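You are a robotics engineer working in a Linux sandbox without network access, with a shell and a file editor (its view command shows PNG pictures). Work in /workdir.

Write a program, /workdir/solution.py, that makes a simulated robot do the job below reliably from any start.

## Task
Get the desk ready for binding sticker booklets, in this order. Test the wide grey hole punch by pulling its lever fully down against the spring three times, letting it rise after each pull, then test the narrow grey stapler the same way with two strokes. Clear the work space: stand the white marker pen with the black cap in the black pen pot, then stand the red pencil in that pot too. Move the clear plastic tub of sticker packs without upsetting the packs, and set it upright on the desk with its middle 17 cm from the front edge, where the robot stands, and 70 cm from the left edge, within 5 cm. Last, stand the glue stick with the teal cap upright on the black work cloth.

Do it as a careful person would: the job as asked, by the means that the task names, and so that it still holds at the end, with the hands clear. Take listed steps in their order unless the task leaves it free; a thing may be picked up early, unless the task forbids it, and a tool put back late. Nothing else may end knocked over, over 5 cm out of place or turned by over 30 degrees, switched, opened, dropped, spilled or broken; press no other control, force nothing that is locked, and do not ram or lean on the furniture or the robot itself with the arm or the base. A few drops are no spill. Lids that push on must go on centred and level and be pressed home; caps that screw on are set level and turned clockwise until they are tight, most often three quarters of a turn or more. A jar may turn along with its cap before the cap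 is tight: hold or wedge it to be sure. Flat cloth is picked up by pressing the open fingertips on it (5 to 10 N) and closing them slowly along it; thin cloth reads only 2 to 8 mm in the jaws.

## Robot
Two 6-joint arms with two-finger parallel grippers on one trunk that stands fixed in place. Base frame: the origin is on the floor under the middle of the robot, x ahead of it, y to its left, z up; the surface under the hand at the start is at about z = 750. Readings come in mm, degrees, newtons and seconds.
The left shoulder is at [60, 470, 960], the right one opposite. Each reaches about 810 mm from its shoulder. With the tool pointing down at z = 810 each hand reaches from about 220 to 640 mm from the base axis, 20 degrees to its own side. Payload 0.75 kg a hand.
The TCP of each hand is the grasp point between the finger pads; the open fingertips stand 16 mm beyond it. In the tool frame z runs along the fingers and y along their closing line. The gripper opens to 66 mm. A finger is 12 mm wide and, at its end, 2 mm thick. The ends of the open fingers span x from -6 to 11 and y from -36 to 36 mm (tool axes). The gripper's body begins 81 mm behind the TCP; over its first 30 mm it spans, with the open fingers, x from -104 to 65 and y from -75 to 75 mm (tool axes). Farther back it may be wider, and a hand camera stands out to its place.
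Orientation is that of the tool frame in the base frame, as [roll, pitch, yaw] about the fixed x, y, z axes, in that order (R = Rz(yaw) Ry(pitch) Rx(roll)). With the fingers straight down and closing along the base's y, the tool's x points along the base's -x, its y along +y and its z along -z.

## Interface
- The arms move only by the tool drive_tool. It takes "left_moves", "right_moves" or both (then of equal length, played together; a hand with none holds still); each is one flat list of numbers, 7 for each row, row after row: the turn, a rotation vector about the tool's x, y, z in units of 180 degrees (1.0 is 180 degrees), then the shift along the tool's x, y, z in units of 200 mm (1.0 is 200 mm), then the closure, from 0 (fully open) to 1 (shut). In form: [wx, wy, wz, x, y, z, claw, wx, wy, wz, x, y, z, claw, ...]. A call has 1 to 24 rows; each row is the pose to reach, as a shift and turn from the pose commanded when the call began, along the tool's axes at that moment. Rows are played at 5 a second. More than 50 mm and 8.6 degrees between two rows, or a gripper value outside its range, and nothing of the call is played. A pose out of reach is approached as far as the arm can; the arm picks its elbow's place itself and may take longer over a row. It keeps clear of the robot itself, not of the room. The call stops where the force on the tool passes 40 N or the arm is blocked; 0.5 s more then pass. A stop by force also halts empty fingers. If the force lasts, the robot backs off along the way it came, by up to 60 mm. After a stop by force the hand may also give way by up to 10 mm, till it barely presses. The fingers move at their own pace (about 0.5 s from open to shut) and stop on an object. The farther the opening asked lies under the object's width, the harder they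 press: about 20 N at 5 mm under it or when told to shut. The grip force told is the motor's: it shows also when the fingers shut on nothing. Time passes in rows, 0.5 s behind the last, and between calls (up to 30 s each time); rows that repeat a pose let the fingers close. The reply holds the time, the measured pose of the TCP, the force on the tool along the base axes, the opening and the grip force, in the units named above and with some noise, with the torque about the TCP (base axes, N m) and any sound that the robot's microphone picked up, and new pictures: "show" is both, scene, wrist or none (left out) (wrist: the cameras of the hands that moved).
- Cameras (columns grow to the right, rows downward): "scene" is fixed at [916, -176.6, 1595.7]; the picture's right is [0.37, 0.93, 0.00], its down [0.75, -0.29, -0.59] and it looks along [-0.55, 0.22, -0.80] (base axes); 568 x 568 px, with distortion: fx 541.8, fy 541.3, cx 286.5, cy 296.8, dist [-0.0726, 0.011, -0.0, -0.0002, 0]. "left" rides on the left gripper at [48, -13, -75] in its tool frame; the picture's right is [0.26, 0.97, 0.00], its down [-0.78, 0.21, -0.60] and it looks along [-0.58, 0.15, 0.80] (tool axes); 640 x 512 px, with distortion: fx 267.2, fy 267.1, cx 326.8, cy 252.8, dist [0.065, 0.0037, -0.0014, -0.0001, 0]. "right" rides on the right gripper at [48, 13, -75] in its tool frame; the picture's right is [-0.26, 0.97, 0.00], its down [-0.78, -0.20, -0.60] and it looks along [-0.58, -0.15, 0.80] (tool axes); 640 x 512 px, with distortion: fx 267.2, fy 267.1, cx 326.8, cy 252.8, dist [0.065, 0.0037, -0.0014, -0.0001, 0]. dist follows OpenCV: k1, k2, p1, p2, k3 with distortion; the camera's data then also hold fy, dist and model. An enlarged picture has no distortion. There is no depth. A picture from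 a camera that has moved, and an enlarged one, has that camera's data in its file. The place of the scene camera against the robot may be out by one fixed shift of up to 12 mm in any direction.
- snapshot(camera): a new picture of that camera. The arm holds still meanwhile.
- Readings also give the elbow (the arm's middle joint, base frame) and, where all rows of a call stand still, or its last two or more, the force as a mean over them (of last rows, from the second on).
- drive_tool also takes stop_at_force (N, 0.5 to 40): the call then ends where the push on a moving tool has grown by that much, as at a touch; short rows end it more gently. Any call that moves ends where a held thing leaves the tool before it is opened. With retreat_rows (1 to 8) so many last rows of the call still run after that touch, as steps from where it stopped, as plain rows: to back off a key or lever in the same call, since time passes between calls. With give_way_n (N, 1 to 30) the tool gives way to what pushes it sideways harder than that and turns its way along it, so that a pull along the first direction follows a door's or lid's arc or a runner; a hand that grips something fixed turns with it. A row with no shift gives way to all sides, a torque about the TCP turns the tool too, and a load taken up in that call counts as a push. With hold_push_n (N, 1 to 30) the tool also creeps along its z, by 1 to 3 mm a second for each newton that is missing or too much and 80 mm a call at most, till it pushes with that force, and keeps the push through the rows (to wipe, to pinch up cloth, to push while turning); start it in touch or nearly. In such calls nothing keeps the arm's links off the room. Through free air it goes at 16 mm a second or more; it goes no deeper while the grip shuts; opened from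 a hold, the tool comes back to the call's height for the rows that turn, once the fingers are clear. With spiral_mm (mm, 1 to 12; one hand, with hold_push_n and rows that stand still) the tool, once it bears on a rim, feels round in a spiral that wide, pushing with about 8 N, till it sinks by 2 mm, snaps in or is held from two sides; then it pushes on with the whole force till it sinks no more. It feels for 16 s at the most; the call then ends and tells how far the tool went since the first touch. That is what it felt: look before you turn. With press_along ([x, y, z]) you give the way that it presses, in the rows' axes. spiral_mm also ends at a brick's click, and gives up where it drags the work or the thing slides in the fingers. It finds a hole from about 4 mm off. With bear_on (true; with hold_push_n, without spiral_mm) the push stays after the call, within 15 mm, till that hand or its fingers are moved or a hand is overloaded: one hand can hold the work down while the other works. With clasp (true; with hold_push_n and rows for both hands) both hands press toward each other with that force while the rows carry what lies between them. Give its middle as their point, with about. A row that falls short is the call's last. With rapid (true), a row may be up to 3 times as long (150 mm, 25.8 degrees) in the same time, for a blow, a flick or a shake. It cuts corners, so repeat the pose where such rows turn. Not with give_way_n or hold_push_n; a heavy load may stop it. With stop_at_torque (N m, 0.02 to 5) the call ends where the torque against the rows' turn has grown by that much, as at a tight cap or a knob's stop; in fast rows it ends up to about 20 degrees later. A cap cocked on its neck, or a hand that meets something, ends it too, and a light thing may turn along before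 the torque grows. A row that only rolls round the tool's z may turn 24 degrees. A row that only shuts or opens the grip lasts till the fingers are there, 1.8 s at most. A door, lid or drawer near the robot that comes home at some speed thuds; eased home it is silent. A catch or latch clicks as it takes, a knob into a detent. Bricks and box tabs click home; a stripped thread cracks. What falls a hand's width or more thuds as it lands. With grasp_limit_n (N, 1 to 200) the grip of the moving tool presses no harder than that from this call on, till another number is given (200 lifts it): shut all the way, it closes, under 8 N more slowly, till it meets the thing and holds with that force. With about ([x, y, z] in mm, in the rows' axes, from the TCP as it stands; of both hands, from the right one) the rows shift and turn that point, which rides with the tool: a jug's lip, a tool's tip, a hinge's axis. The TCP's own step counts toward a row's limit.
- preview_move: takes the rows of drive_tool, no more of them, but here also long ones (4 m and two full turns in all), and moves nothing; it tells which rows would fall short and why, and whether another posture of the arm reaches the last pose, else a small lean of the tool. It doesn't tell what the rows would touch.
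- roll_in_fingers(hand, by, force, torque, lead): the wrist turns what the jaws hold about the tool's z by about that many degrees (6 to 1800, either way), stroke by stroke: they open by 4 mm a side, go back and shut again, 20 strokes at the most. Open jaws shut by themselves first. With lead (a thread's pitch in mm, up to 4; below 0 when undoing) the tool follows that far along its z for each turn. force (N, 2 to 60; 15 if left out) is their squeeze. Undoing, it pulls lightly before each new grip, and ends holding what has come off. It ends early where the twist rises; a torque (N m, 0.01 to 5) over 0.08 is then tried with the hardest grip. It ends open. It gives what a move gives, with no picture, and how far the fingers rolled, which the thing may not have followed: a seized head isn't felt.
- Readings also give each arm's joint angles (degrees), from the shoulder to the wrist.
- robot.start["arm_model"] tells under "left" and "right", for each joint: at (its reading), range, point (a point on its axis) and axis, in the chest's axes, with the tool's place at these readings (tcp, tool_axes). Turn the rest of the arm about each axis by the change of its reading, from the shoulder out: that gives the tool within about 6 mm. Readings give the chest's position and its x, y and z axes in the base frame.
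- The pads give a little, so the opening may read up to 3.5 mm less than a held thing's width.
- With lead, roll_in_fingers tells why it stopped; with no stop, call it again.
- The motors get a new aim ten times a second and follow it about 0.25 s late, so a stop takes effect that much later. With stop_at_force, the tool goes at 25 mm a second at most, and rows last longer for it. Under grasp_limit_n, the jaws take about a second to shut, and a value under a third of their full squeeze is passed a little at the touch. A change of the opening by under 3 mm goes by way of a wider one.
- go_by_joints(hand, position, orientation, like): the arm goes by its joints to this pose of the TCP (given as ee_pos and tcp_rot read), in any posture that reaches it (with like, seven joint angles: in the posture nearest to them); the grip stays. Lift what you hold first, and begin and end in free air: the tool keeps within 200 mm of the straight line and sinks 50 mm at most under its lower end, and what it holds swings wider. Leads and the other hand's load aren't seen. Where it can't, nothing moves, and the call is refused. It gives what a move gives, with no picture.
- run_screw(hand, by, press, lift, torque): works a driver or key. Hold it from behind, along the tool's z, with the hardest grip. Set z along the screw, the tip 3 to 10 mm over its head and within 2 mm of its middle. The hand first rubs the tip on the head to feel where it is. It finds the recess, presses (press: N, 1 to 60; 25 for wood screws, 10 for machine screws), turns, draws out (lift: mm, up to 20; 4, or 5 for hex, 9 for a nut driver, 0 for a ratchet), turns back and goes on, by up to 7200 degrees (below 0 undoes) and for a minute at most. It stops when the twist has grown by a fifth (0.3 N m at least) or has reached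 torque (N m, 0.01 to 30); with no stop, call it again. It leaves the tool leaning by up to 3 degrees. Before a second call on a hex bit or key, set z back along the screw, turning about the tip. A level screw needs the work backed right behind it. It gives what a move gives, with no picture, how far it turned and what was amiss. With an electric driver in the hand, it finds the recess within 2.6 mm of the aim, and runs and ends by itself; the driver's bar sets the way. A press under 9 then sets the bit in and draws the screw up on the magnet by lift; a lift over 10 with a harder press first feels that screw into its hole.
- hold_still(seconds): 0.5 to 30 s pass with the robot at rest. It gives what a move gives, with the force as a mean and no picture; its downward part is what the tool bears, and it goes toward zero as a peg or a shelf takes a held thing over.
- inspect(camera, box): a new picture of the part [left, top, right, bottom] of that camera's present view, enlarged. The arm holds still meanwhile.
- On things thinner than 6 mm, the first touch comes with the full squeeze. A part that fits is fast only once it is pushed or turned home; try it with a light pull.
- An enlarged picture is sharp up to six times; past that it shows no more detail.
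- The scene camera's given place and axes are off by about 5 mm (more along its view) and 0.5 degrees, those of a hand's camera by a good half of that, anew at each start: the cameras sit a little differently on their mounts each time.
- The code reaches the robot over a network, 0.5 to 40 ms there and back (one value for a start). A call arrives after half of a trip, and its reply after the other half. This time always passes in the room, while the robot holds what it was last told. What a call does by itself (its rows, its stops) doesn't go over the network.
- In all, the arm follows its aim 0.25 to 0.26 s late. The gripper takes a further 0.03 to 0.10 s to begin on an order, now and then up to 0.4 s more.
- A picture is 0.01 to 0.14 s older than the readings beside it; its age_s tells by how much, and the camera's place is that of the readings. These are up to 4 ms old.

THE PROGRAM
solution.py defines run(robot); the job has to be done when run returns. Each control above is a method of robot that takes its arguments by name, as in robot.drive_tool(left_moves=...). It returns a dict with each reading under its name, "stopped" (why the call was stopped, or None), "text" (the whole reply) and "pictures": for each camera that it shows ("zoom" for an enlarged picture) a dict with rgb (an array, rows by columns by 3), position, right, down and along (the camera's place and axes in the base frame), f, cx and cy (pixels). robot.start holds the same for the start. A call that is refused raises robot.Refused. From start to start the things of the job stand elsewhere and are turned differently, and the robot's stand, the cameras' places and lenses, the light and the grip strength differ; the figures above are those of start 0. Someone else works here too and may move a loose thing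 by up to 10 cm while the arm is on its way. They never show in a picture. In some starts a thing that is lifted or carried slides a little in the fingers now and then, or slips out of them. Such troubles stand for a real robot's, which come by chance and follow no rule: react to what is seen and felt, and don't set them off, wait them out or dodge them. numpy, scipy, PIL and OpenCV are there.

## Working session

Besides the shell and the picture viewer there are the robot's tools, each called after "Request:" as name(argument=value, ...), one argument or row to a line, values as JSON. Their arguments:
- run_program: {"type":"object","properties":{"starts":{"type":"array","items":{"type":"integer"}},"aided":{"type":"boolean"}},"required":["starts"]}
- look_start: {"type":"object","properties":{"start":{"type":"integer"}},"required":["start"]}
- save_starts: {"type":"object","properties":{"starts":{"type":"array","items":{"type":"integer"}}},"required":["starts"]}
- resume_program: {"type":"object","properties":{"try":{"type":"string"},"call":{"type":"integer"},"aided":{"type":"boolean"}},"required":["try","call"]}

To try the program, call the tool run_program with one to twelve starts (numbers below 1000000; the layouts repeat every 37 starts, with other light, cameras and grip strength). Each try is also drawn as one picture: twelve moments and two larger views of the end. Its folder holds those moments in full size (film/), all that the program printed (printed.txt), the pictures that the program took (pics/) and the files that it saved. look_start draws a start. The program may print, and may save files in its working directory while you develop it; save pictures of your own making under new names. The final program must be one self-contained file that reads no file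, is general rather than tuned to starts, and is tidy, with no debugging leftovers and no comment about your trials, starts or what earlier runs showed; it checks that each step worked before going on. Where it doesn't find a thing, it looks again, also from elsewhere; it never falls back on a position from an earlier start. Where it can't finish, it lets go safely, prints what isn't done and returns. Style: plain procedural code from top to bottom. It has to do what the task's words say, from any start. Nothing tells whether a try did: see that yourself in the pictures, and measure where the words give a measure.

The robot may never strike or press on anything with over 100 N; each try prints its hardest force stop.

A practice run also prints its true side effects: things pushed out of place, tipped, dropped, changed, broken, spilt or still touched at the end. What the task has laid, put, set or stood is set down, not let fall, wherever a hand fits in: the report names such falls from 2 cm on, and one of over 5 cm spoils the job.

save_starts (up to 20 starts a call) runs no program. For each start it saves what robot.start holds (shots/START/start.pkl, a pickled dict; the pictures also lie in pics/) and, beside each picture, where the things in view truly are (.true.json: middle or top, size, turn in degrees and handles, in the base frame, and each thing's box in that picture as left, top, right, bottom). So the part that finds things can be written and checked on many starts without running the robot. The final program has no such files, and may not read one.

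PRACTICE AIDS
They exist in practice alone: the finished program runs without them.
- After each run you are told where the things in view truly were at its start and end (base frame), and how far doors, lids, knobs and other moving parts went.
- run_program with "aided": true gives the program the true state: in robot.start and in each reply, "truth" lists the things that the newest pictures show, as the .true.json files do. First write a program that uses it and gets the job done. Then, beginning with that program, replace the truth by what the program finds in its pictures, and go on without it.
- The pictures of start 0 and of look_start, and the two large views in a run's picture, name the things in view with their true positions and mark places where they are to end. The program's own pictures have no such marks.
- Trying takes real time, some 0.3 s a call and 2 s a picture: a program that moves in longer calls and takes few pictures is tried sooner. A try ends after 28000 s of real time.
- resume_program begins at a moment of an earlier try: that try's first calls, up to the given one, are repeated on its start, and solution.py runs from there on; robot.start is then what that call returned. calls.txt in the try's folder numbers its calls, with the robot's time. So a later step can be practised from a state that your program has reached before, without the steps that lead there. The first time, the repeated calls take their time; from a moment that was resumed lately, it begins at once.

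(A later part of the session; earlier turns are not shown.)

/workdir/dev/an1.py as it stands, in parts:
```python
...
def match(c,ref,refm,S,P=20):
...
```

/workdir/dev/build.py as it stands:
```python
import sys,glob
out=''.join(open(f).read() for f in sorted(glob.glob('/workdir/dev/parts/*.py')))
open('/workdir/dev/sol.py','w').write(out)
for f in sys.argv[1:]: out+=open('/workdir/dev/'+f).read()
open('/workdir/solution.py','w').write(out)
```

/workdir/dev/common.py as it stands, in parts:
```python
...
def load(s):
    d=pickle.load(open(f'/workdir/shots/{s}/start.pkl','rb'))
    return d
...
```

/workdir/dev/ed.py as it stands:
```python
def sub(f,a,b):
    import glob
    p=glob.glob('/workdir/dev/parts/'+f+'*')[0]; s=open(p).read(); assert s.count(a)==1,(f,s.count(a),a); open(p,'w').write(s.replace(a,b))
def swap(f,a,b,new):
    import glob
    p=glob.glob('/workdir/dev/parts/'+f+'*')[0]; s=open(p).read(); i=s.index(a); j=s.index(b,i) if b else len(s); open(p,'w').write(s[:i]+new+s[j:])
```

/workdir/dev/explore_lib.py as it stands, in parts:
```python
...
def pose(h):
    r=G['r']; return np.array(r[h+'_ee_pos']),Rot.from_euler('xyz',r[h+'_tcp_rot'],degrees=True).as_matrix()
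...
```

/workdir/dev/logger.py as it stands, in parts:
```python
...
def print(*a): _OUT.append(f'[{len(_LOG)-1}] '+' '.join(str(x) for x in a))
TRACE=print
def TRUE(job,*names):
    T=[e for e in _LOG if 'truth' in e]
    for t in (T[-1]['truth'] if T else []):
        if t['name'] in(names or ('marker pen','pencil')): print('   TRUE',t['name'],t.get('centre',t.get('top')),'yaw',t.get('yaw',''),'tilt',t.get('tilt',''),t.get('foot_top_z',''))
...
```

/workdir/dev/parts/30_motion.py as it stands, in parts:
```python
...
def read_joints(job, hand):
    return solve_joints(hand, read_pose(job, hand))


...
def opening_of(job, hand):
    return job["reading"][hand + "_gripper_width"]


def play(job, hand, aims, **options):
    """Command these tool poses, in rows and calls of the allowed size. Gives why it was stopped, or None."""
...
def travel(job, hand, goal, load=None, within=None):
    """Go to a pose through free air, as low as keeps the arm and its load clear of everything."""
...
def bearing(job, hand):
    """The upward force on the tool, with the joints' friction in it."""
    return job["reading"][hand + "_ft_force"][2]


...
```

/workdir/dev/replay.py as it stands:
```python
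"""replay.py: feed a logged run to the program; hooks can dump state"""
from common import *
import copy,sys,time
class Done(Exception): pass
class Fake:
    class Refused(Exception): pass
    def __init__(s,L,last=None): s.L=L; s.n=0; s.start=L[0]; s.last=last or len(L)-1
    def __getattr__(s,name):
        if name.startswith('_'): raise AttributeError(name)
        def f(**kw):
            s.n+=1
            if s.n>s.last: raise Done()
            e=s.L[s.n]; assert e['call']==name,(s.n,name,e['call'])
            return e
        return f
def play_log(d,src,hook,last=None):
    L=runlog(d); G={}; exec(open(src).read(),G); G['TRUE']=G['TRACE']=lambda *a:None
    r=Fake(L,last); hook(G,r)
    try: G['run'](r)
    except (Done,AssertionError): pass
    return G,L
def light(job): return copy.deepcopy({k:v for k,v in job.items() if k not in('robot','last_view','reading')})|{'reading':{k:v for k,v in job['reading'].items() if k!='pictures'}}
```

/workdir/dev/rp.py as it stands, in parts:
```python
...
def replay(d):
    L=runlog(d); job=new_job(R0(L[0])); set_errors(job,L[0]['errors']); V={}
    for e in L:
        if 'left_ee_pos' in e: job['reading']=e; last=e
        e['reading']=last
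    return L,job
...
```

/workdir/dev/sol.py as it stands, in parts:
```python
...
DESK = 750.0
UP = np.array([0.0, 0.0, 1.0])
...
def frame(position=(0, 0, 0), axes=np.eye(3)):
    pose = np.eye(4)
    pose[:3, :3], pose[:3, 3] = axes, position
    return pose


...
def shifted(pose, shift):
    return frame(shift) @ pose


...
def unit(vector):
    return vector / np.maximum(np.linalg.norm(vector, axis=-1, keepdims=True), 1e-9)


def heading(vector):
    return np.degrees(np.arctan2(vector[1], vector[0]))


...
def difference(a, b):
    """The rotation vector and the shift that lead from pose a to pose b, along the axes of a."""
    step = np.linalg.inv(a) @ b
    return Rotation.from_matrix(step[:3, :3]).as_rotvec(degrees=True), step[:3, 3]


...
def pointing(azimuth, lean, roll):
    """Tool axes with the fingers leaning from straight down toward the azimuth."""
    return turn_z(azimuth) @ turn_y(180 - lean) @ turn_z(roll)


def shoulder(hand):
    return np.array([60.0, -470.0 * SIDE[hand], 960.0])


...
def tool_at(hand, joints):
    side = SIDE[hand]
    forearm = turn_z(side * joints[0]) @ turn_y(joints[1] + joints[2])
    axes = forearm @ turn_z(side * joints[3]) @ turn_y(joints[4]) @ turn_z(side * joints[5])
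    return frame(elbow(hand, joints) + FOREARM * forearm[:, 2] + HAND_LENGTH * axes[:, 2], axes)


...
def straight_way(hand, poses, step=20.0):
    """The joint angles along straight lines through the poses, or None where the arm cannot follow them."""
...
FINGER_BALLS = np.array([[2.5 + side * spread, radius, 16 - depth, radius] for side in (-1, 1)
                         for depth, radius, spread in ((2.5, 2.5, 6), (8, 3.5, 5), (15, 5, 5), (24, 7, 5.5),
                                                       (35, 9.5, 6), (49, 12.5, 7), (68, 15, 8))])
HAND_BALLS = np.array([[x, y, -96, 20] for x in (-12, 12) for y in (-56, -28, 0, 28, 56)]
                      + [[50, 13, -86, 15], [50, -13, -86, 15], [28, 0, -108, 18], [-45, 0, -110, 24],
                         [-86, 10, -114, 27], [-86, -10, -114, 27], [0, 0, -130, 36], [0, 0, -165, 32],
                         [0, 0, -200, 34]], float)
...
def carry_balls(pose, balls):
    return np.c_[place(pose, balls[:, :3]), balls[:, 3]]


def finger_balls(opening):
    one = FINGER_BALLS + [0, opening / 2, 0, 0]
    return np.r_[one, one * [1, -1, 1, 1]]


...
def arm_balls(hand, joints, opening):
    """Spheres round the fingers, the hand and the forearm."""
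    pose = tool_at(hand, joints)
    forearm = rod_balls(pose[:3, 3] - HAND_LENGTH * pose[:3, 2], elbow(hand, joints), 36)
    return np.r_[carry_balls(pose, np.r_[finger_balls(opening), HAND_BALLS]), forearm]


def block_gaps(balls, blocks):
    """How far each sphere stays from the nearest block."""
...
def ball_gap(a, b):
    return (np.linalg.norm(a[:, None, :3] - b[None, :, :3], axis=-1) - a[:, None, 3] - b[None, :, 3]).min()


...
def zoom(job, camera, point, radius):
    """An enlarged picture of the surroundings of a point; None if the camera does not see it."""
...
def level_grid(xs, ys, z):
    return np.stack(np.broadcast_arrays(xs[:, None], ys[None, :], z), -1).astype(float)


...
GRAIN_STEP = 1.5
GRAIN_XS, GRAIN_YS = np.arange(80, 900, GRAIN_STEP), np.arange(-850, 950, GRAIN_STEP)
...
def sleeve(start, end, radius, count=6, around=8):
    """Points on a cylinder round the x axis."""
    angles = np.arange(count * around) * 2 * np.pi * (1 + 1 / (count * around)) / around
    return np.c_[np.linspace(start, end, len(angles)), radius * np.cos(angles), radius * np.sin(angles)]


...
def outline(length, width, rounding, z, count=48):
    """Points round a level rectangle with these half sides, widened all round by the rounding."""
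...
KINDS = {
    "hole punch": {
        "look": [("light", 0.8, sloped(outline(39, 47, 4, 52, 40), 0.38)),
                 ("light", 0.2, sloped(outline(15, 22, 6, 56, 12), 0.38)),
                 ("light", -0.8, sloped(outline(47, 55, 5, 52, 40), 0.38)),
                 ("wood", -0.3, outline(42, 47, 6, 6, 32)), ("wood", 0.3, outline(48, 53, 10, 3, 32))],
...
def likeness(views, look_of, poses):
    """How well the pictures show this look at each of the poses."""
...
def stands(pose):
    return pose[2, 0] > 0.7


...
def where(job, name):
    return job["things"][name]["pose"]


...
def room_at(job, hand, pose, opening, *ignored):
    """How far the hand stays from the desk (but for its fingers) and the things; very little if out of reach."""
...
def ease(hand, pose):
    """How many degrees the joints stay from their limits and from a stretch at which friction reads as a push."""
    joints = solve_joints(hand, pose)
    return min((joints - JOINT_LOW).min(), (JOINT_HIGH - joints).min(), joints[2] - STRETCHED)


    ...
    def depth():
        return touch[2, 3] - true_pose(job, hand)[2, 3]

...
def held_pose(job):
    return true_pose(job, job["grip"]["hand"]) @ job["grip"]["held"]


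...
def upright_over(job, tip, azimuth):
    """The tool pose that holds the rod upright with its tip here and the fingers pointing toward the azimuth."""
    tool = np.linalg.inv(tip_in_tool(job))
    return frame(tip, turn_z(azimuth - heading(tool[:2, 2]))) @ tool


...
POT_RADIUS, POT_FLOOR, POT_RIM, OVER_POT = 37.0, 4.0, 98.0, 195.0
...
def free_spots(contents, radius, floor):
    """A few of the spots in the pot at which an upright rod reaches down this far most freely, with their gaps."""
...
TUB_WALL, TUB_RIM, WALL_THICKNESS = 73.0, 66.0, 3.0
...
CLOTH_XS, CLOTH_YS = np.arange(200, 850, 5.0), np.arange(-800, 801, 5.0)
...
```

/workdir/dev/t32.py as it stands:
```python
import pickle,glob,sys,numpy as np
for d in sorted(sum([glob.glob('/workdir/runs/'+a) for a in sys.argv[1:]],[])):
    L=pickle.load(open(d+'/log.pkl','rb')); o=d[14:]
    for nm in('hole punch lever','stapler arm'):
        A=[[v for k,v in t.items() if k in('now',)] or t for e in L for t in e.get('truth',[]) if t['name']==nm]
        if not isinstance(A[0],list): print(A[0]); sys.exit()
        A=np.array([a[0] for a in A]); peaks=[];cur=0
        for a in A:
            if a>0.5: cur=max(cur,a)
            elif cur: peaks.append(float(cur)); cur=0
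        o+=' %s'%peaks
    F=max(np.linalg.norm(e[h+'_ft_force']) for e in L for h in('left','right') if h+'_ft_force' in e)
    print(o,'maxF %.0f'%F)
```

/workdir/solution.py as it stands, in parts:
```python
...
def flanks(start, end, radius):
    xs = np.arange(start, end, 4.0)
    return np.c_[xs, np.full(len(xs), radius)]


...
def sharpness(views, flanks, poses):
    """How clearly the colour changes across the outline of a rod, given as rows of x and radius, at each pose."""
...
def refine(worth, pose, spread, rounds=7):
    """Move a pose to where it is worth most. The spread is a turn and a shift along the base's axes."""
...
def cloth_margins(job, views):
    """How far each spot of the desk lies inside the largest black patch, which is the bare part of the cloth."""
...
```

```bash
cd /workdir/dev; python3 - <<'E'
import re,glob,collections,pickle
F=collections.defaultdict(list)
for f in glob.glob('/workdir/runs/01[478]_*/out.txt'):
    L=pickle.load(open(f[:-7]+'log.pkl','rb'))
    for l in open(f):
        m=re.match(r"\[(\d+)\] fit \['([\w ]+)'\].*\[([^\]]*)\]$",l.strip())
        if m:
            st=L[int(m.group(1))]['stack']; k=[s for s in st if s in('last_look','approach','refresh','survey','study_pot','line_up','tub_at_goal','glue_on_cloth','find_again')]
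            F[m.group(2),k[-1] if k else '?'].append((max(map(float,m.group(3).split(','))),f[14:-8]))
for k,v in sorted(F.items()): v.sort(); print(k,len(v),[x[0] for x in v[:7]],v[0][1])
E
```

```text
('desk corner', 'survey') 22 [0.97, 0.99, 0.99, 0.99, 0.99, 0.99, 0.99] 014_start32
('glue stick', 'approach') 20 [0.53, 0.56, 0.57, 0.57, 0.59, 0.6, 0.62] 018_start16
('glue stick', 'glue_on_cloth') 24 [0.53, 0.53, 0.58, 0.61, 0.61, 0.63, 0.65] 017_start10
('glue stick', 'last_look') 20 [0.54, 0.57, 0.57, 0.58, 0.61, 0.62, 0.63] 018_start16
('glue stick', 'survey') 22 [0.55, 0.57, 0.58, 0.58, 0.58, 0.59, 0.59] 017_start12
('hole punch', 'approach') 22 [1.09, 1.09, 1.1, 1.1, 1.1, 1.12, 1.12] 017_start12
('hole punch', 'last_look') 22 [0.99, 1.02, 1.04, 1.04, 1.05, 1.05, 1.06] 017_start12
('hole punch', 'survey') 22 [0.99, 1.03, 1.04, 1.04, 1.05, 1.07, 1.08] 018_start18
('marker', 'approach') 33 [0.55, 0.57, 0.58, 0.59, 0.59, 0.59, 0.61] 014_start34
('marker', 'last_look') 32 [0.48, 0.49, 0.49, 0.49, 0.5, 0.51, 0.51] 018_start20
('marker', 'refresh') 2 [0.76, 0.79] 017_start3
('marker', 'survey') 22 [0.63, 0.64, 0.64, 0.65, 0.65, 0.65, 0.66] 018_start17
('pen pot', 'find_again') 2 [0.29, 0.39] 014_start25
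('pen pot', 'line_up') 61 [0.66, 0.67, 0.72, 0.74, 0.77, 0.77, 0.79] 018_start19
('pen pot', 'study_pot') 66 [0.28, 0.71, 0.72, 0.73, 0.73, 0.73, 0.75] 014_start25
('pen pot', 'survey') 22 [0.6, 0.63, 0.64, 0.68, 0.69, 0.69, 0.7] 014_start32
('pencil', 'approach') 36 [0.8, 0.81, 0.82, 0.84, 0.85, 0.86, 0.86] 014_start4
('pencil', 'last_look') 35 [0.68, 0.74, 0.76, 0.76, 0.78, 0.78, 0.79] 018_start20
('pencil', 'refresh') 3 [0.88, 0.9, 0.9] 014_start0
('pencil', 'survey') 22 [0.73, 0.74, 0.75, 0.76, 0.76, 0.77, 0.79] 017_start12
('stapler', 'approach') 22 [0.82, 0.82, 0.82, 0.83, 0.83, 0.85, 0.86] 014_start32
('stapler', 'last_look') 22 [0.78, 0.79, 0.8, 0.8, 0.81, 0.83, 0.84] 014_start32
('stapler', 'survey') 22 [0.85, 0.85, 0.88, 0.88, 0.89, 0.89, 0.89] 014_start32
('tub', 'approach') 48 [0.69, 0.74, 0.74, 0.74, 0.75, 0.75, 0.75] 017_start8
('tub', 'last_look') 43 [0.66, 0.67, 0.74, 0.77, 0.77, 0.77, 0.8] 014_start26
('tub', 'survey') 22 [0.48, 0.5, 0.51, 0.51, 0.51, 0.52, 0.53] 014_start34
('tub', 'tub_at_goal') 46 [0.7, 0.73, 0.74, 0.76, 0.77, 0.77, 0.78] 014_start32
```

```bash
cd /workdir/dev; python3 - <<'E'
from ed import sub,swap
sub('50','"least": 0.52','"least": 0.6')
sub('80','''    zoom(job, "scene", held_pose(job)[:3, 3], 200); TRACE("lifted"''','''    TRACE("lifted"''')
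sub('80','''        zoom(job, "scene", held_pose(job)[:3, 3], 200); TRACE("carry"''','''        TRACE("carry"''')
E
cat > final.py <<'E'
import glob,re,ast
src=''.join(open(f).read() for f in sorted(glob.glob('/workdir/dev/parts/*.py')))
out=''.join(l for l in src.splitlines(True) if not re.match(r'\s*(TRACE|TRUE)\(',l))
assert 'TRACE' not in out and 'TRUE' not in out; ast.parse(out)
open('/workdir/dev/final_sol.py','w').write(out)
E
python3 final.py; awk 'length>120{print FILENAME":"FNR": "$0}' parts/*.py | grep -v "TRACE(" | cut -c7-
```

```text
50_finding.py:61:         "length": 135.0, "radius": 9.0, "insets": {1: 8, -1: 10}, "tip_height": 1.0, "best_lean": 55, "good_grip": 60, "pot_lean": 0.0,
50_finding.py:72:         "length": 172.0, "radius": 4.0, "insets": {1: 16, -1: 27}, "tip_height": -1.0, "best_lean": 42, "good_grip": 33, "pot_lean": 3.5,
55_survey.py:11:               ((330, -120, 980), (45, 10, 100)), ((380, -150, 1030), (70, 55, 160)), ((480, -300, 1040), (20, 45, 150))]}
55_survey.py:12: CORNER_LOOKOUTS = [((380, 200, 1000), (0, 10, -100)), ((330, 400, 1000), (10, 15, -80)), ((300, 600, 1000), (20, 15, -80))]
55_survey.py:136:     return min(block_gaps(balls, blocks_but(job, *ignored)).min(), (balls[fingers:, 2] - balls[fingers:, 3]).min() - DESK)
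60_levers.py:15:                 worth = min(room, 20) + min(ease(hand, pose), 30) / 2 - lean - np.linalg.norm(away) / 20 + 3 * (turn % 180 > 0)
65_holding.py:6:     """Whether the fingers still stand as far apart as the thing is wide. The tub's weight may pry them open a little."""
65_holding.py:10:     return max(0.45, grip["width"] - 5) < opening_of(job, grip["hand"]) < grip["width"] + (11 if grip["name"] == "tub" else 4)
70_rods.py:20:     axes = Rotation.from_rotvec(cant * rod[:3, 0], degrees=True).as_matrix() @ pointing(heading(-end * rod[:2, 0]), lean, roll)
70_rods.py:37:         upright = frame(bound_for + (kind["length"] - inset) * UP, pointing(heading(bound_for - shoulder(hand)), 90 - lean, 180))
70_rods.py:128:         strain = np.c_[held[:, 1, 3] / 2, held[:, 1, 0] / 0.025, moved[:, 0] / 5, np.hypot(*moved[:, 1:].T) / 2.5, swung / 0.12]
70_rods.py:151:     "red": [("red", 1.0, sleeve(0, 5, 6, 3)), ("red", -0.7, sleeve(-4, 10, 14, 3)), ("light", 0.4, sleeve(12, 40, 5, 3))],
70_rods.py:211:     fits = likeness(views, [(colour, 1.0, sleeve(40, end - 2, radius / 2)), (colour, -0.5, sleeve(40, end - 2, 2 * radius)),
70_rods.py:272:     gaps = (np.linalg.norm(spots[:, None, :2] - beside[:, :2], axis=-1) - beside[:, 3] - 2 * (beside[:, 2] > 115)).min(1)
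70_rods.py:284:     contents = np.concatenate([np.c_[outline(0, 0, POT_RADIUS + 3, 97), np.full(48, 3)], *job["contents"].values(), *refused])
70_rods.py:287:     entries = [(spot, gap, drop) for drop in (4, 9, 15) for spot, gap in free_spots(contents, grip["width"] / 2, POT_FLOOR + drop)]
70_rods.py:292:             fingers = carry_balls(shifted(low, -pot), np.r_[finger_balls(grip["width"]), finger_balls(grip["width"] + 6), HAND_BALLS])
70_rods.py:385:     """Whether a rod that has left the fingers over the pot stands in it. Where the pens hide it, the desk is searched."""
85_glue.py:31:     gaps = block_gaps(np.pad(spots.reshape(-1, 3), ((0, 0), (0, 1))), blocks_but(job, "glue stick")).reshape(margins.shape)
85_glue.py:33:     worth = np.minimum(np.minimum(margins, gaps - 20), 60) - reach / 20 - np.maximum(reach - 510, 0) / 2 - 1e3 * (margins < 25)
85_glue.py:45:             options.append((min(room, 25) + min(ease(hand, pose), 20) / 2 - lean / 3 - across - abs(roll) / 40, room, pose))
85_glue.py:76:         options.append((min(room, 25) + min(ease(hand, pose), 20) - np.linalg.norm(difference(now, pose)[0]) / 20, room, azimuth))
85_glue.py:89:         return stands(where(job, name)) and job["cloth"][np.abs(CLOTH_XS - x).argmin(), np.abs(CLOTH_YS - y).argmin()] > 20
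```

```bash
cd /workdir/dev; python3 - <<'E'
from ed import sub,swap
sub('50','''"tip_height": 1.0, "best_lean": 55, "good_grip": 60, "pot_lean": 0.0,
        "flanks": np.r_''','''"tip_height": 1.0, "best_lean": 55, "good_grip": 60,
        "pot_lean": 0.0, "flanks": np.r_''')
sub('50','''"tip_height": -1.0, "best_lean": 42, "good_grip": 33, "pot_lean": 3.5,
        "flanks": flanks''','''"tip_height": -1.0, "best_lean": 42,
        "good_grip": 33, "pot_lean": 3.5, "flanks": flanks''')
sub('50','''as an obstacle.
''','''as an obstacle,
# "rests" are its ways of lying on the desk, and "least" is the fit from which on it counts as seen. A rod is gripped
# at its "insets" from either end, with the fingertips "tip_height" over the desk.
''')
sub('50','''abs(rest''','''abs(rest''') if False else None
sub('65','''max(KINDS[name]["rests"], key=lambda rest: abs(rest[2, 0] - pose[2, 0]) * -1)''','''min(KINDS[name]["rests"], key=lambda rest: abs(rest[2, 0] - pose[2, 0]))''')
swap('55','LOOKOUTS = {','ON_DESK','''# Tool poses to look from: the position, then the fingers' azimuth, lean and roll.
LOOKOUTS = {
    "left": [((330, 470, 1040), (80, 55, 155)), ((520, 330, 1060), (0, 45, 165)), ((470, 60, 1040), (-45, 40, 155)),
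             ((330, 330, 980), (-30, 10, 110)), ((340, 130, 1000), (-45, 20, 0)), ((330, 330, 980), (0, 0, 0)),
             ((380, 200, 1000), (0, 10, -100))],
    "right": [((350, -330, 980), (0, 0, -90)), ((400, -300, 1000), (10, 20, 0)), ((300, -200, 960), (50, 0, 0)),
              ((330, -120, 980), (45, 10, 100)), ((380, -150, 1030), (70, 55, 160)),
              ((480, -300, 1040), (20, 45, 150))]}
CORNER_LOOKOUTS = [((380, 200, 1000), (0, 10, -100)), ((330, 400, 1000), (10, 15, -80)),
                   ((300, 600, 1000), (20, 15, -80))]
''')
sub('55','''    balls, fingers = arm_balls(hand, joints, opening), 2 * len(FINGER_BALLS)
    return min(block_gaps(balls, blocks_but(job, *ignored)).min(), (balls[fingers:, 2] - balls[fingers:, 3]).min() - DESK)
''','''    balls = arm_balls(hand, joints, opening)
    return min(block_gaps(balls, blocks_but(job, *ignored)).min(), over_desk(balls[2 * len(FINGER_BALLS):]))
''')
sub('20','''def blocks_but(''','''def over_desk(balls):
    return (balls[:, 2] - balls[:, 3]).min() - DESK


def blocks_but(''')
sub('20','''min(block_gaps(balls, blocks).min(), (balls[:, 2] - balls[:, 3]).min() - DESK,
                        ball_gap(balls, other)))''','''min(block_gaps(balls, blocks).min(), over_desk(balls), ball_gap(balls, other)))''')
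sub('20','''    """The robot's stand and the things on the desk as last seen, without the named ones."""''','''    """The robot's stand, with a berth round it, and the things on the desk as last seen, without the named ones."""''')
sub('80','''    body = carry_balls(pose, HAND_BALLS)
    return min(min(room_at(job, hand, shifted(pose, rise * UP), opening, "tub") for rise in (0, 45)),
               (body[:, 2] - body[:, 3]).min() - DESK - TUB_RIM)
''','''    room = min(room_at(job, hand, shifted(pose, rise * UP), opening, "tub") for rise in (0, 45))
    return min(room, over_desk(carry_balls(pose, HAND_BALLS)) - TUB_RIM)
''')
sub('60','''                worth = min(room, 20) + min(ease(hand, pose), 30) / 2 - lean - np.linalg.norm(away) / 20 + 3 * (turn % 180 > 0)
                options.append((worth, room, hand, pose))
''','''                cost = lean + np.linalg.norm(away) / 20 - 3 * (turn % 180 > 0)
                options.append((min(room, 20) + min(ease(hand, pose), 30) / 2 - cost, room, hand, pose))
''')
sub('60','''        force = job["reading"][hand + "_ft_force"][2]
''','')
sub('60','TRACE("press", depth(), force,','TRACE("press", depth(), bearing(job, hand),')
sub('60','and force > 22','and bearing(job, hand) > 22')
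sub('60','''    arm = job[hand]
    play(job, hand, [tool_at(hand, read_joints(job, hand))] * 2)
    arm["direction"] = np.zeros(6)
''','''    play(job, hand, [tool_at(hand, read_joints(job, hand))] * 2)
    job[hand]["direction"] = np.zeros(6)
''')
swap('65','''    """Whether the fingers still''','def check_grip','''    """Whether the fingers still stand as far apart as the thing is wide. The tub may pry them open a little."""
    grip = job["grip"]
    if grip is None:
        return False
    widest = grip["width"] + (11 if grip["name"] == "tub" else 4)
    return max(0.45, grip["width"] - 5) < opening_of(job, grip["hand"]) < widest


''')
sub('65','''    """Open the fingers, note where the thing should have come to rest, and draw the hand off along the given way."""''','''    """Open the fingers, note whether the thing is left in the pot or where on the desk, and draw the hand off."""''')
sub('70','''    axes = Rotation.from_rotvec(cant * rod[:3, 0], degrees=True).as_matrix() @ pointing(heading(-end * rod[:2, 0]), lean, roll)
''','''    canted = Rotation.from_rotvec(cant * rod[:3, 0], degrees=True).as_matrix()
    axes = canted @ pointing(heading(-end * rod[:2, 0]), lean, roll)
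''')
sub('70','''        upright = frame(bound_for + (kind["length"] - inset) * UP, pointing(heading(bound_for - shoulder(hand)), 90 - lean, 180))
''','''        upright = frame(bound_for + (kind["length"] - inset) * UP,
                        pointing(heading(bound_for - shoulder(hand)), 90 - lean, 180))
''')
sub('70','''        strain = np.c_[held[:, 1, 3] / 2, held[:, 1, 0] / 0.025, moved[:, 0] / 5, np.hypot(*moved[:, 1:].T) / 2.5, swung / 0.12]
''','''        strain = np.c_[held[:, 1, 3] / 2, held[:, 1, 0] / 0.025, moved[:, 0] / 5, np.hypot(*moved[:, 1:].T) / 2.5,
                       swung / 0.12]
''')
sub('70','''    "red": [("red", 1.0, sleeve(0, 5, 6, 3)), ("red", -0.7, sleeve(-4, 10, 14, 3)), ("light", 0.4, sleeve(12, 40, 5, 3))],
''','''    "red": [("red", 1.0, sleeve(0, 5, 6, 3)), ("red", -0.7, sleeve(-4, 10, 14, 3)),
            ("light", 0.4, sleeve(12, 40, 5, 3))],
''')
sub('70','''    fits = likeness(views, [(colour, 1.0, sleeve(40, end - 2, radius / 2)), (colour, -0.5, sleeve(40, end - 2, 2 * radius)),
''','''    fits = likeness(views, [(colour, 1.0, sleeve(40, end - 2, radius / 2)),
                            (colour, -0.5, sleeve(40, end - 2, 2 * radius)),
''')
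sub('70','''    gaps = (np.linalg.norm(spots[:, None, :2] - beside[:, :2], axis=-1) - beside[:, 3] - 2 * (beside[:, 2] > 115)).min(1)
''','''    widths = beside[:, 3] + 2 * (beside[:, 2] > 115)
    gaps = (np.linalg.norm(spots[:, None, :2] - beside[:, :2], axis=-1) - widths).min(1)
''')
swap('70','''    grip, pot = job["grip"], where(job, "pen pot")[:3, 3]
    hand, options''','''    if not options:
        raise RuntimeError("the hand cannot get over the pen pot")''','''    grip, pot = job["grip"], where(job, "pen pot")[:3, 3]
    hand, width, options = grip["hand"], grip["width"], []
    rim = np.c_[outline(0, 0, POT_RADIUS + 3, 97), np.full(48, 3)]
    contents = np.concatenate([rim, *job["contents"].values(), *refused])
    tall = contents[contents[:, 2] > 90]
    tall[:, 3] += 3 * (tall[:, 2] > 150)
    entries = [(*free, drop) for drop in (4, 9, 15) for free in free_spots(contents, width / 2, POT_FLOOR + drop)]
    hand_balls = np.r_[finger_balls(width), finger_balls(width + 6), HAND_BALLS]
    for azimuth in range(-180, 180, 6):
        low, high = (upright_over(job, pot + height * UP, azimuth) for height in (POT_FLOOR, OVER_POT))
        room = min(room_at(job, hand, pose, width, "pen pot") for pose in (low, high))
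        if room > 5 and straight_way(hand, [high, low]):
            fingers = carry_balls(shifted(low, -pot), hand_balls)
            comfort = min(ease(hand, low), ease(hand, high), 20) / 3 + min(room, 25) / 5
            for entry, gap, drop in entries:
                finger_gap = ball_gap(fingers + [*entry[:2], drop, 0], tall)
                by_wall = np.linalg.norm(entry) / 8 * (grip["name"] == "pencil")
                worth = 2 * min(gap, 4) + min(gap, 9) / 2 + min(finger_gap, 7) + comfort - drop / 4 + by_wall
                options.append((worth, entry, POT_FLOOR + drop, azimuth))
''')
sub('70','''    return max(options, key=lambda option: option[0])[1:4]''','''    return max(options, key=lambda option: option[0])[1:]''')
sub('70','''    """Whether a rod that has left the fingers over the pot stands in it. Where the pens hide it, the desk is searched."""''','''    """Whether a rod that has left the fingers over the pot stands in it. If pens hide it, the desk is searched."""''')
sub('70','''    spot_xy = shoulder(hand) + unit(away) * min(np.linalg.norm(away) - 360, 640)
    travel(job, hand, frame((*spot_xy[:2], DESK + 290), pointing(heading(away), 42, 0)))''','''    x, y, _ = shoulder(hand) + unit(away) * min(np.linalg.norm(away) - 360, 640)
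    travel(job, hand, frame((x, y, DESK + 290), pointing(heading(away), 42, 0)))''')
sub('40','''            spot = np.array([GRAIN_XS[i], GRAIN_YS[j], DESK])
            pairs.append([spot + np.r_[shift * GRAIN_STEP, 0], spot])''','''            point = np.array([GRAIN_XS[i], GRAIN_YS[j], DESK])
            pairs.append([point + np.r_[shift * GRAIN_STEP, 0], point])''')
swap('85','''    spots = level_grid(CLOTH_XS, CLOTH_YS, DESK)
    gaps''','def plan_top_grip','''    spots, margins = level_grid(CLOTH_XS, CLOTH_YS, DESK).reshape(-1, 3), margins.ravel()
    gaps = block_gaps(np.pad(spots, ((0, 0), (0, 1))), blocks_but(job, "glue stick"))
    reach = np.linalg.norm((spots - shoulder(hand))[:, :2], axis=1)
    cost = reach / 20 + np.maximum(reach - 510, 0) / 2 + 1e3 * (margins < 25)
    return spots[np.argmax(np.minimum(np.minimum(margins, gaps - 20), 60) - cost)]


''')
sub('85','''            across = abs(np.sin(np.radians(roll))) * lean
            options.append((min(room, 25) + min(ease(hand, pose), 20) / 2 - lean / 3 - across - abs(roll) / 40, room, pose))
''','''            cost = lean / 3 + lean * abs(np.sin(np.radians(roll))) + abs(roll) / 40
            options.append((min(room, 25) + min(ease(hand, pose), 20) / 2 - cost, room, pose))
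''')
sub('85','''        options.append((min(room, 25) + min(ease(hand, pose), 20) - np.linalg.norm(difference(now, pose)[0]) / 20, room, azimuth))
''','''        turn = np.linalg.norm(difference(now, pose)[0])
        options.append((min(room, 25) + min(ease(hand, pose), 20) - turn / 20, room, azimuth))
''')
sub('85','''        return stands(where(job, name)) and job["cloth"][np.abs(CLOTH_XS - x).argmin(), np.abs(CLOTH_YS - y).argmin()] > 20
''','''        margin = job["cloth"][np.abs(CLOTH_XS - x).argmin(), np.abs(CLOTH_YS - y).argmin()]
        return stands(where(job, name)) and margin > 20
''')
sub('80','''    nudges, tightest = level_grid(np.arange(-6, 7, 2), np.arange(-6, 7, 2), height).reshape(-1, 3), []
    for _ in range(3):
        stations = uniform_filter1d(stations, 3, axis=0, mode="nearest")
        tightest = []
''','''    nudges = level_grid(np.arange(-6, 7, 2), np.arange(-6, 7, 2), height).reshape(-1, 3)
    for _ in range(3):
        stations, tightest = uniform_filter1d(stations, 3, axis=0, mode="nearest"), []
''')
sub('30','''    job = {"robot": robot, "reading": robot.start,''','''    """All that the program knows: the latest reading, the calibration, the things' places and what is in hand."""
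    job = {"robot": robot, "reading": robot.start,''')
E
python3 build.py logger.py; python3 final.py; awk 'length>120{print FNR": "$0}' final_sol.py; wc final_sol.py
cat > lint.py <<'E'
import ast,builtins,sys,re
src=open('final_sol.py').read(); t=ast.parse(src)
top=set()
for n in t.body:
    if isinstance(n,ast.FunctionDef): top.add(n.name)
    elif isinstance(n,(ast.Import,ast.ImportFrom)): top|={a.asname or a.name for a in n.names}
    elif isinstance(n,ast.Assign): top|={x.id for g in n.targets for x in ast.walk(g) if isinstance(x,ast.Name)}
loads=[x.id for x in ast.walk(t) if isinstance(x,ast.Name) and isinstance(x.ctx,ast.Load)]
print('unused globals',[g for g in top if g not in loads])
for f in t.body:
    if isinstance(f,ast.FunctionDef):
        st={x.id for x in ast.walk(f) if isinstance(x,ast.Name) and isinstance(x.ctx,ast.Store)}|{a.arg for a in ast.walk(f) if isinstance(a,ast.arg)}|{x.name for x in ast.walk(f) if isinstance(x,(ast.FunctionDef,ast.ExceptHandler)) and x is not f}
        ld={x.id for x in ast.walk(f) if isinstance(x,ast.Name) and isinstance(x.ctx,ast.Load)}
        if st-ld-{'_'}: print(f.name,'unused',st-ld-{'_'})
        if ld-st-top-set(dir(builtins)): print(f.name,'undefined',ld-st-top-set(dir(builtins)))
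        if st&top: print(f.name,'shadows',st&top)
E
python3 lint.py
```

```text
 1884 11820 90965 final_sol.py
unused globals ['run']
block_gaps shadows {'above'}
sharpness shadows {'flanks'}
search unused {'inner'}
let_go unused {'hand'}
pencil_in_pot unused {'best'}
pull_nearer unused {'name'}
carry_tub unused {'name'}
cloth_margins unused {'job'}
```

```bash
cd /workdir/dev; python3 - <<'E'
from ed import sub,swap
sub('20','''    aside, above = aside - rounding, balls[:, 2] - top
    outside = np.hypot(np.maximum(aside, 0), np.maximum(above, 0)) + np.minimum(np.maximum(aside, above), 0)
''','''    aside, over = aside - rounding, balls[:, 2] - top
    outside = np.hypot(np.maximum(aside, 0), np.maximum(over, 0)) + np.minimum(np.maximum(aside, over), 0)
''')
sub('50','def sharpness(views, flanks, poses):','def sharpness(views, profile, poses):')
sub('50','+ flanks[:, :1] * axis','+ profile[:, :1] * axis')
sub('50','(flanks[:, 1:] + step)','(profile[:, 1:] + step)')
sub('50','len(flanks))','len(profile))')
sub('50','inner, layers, best, rests = (slice(border, -border),) * 2, {}, -9.0, 0','layers, best, rests = {}, -9.0, 0')
sub('65','''        hand = grip["hand"]
        if grip["name"] == "tub":''','''        if grip["name"] == "tub":''')
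sub('70','''    best, fit = refine(shown, poses[shown(poses).argmax()], (2, 2, 0, 1, 1, 0), 4)
    TRACE("pencil top", best[:3, 3] - where(job, "pen pot")[:3, 3], round(float(fit), 2))''','''    _, fit = refine(shown, poses[shown(poses).argmax()], (2, 2, 0, 1, 1, 0), 4)
    TRACE("pencil top", round(float(fit), 2))''')
sub('85','def cloth_margins(job, views):','def cloth_margins(views):')
sub('85','cloth_margins(job, [look','cloth_margins([look')
sub('85','cloth_margins(job, look_round','cloth_margins(look_round')
sub('90','''        print(f"Trouble: {trouble}.")
''','''        print(f"Trouble: {trouble}.")
        TRACE(*([] if isinstance(trouble, RuntimeError) else ["CRASH", __import__("traceback").format_exc()]))
''')
E
python3 build.py logger.py; python3 final.py; python3 lint.py
```

```text
unused globals ['run']
pull_nearer unused {'name'}
carry_tub unused {'name'}
```

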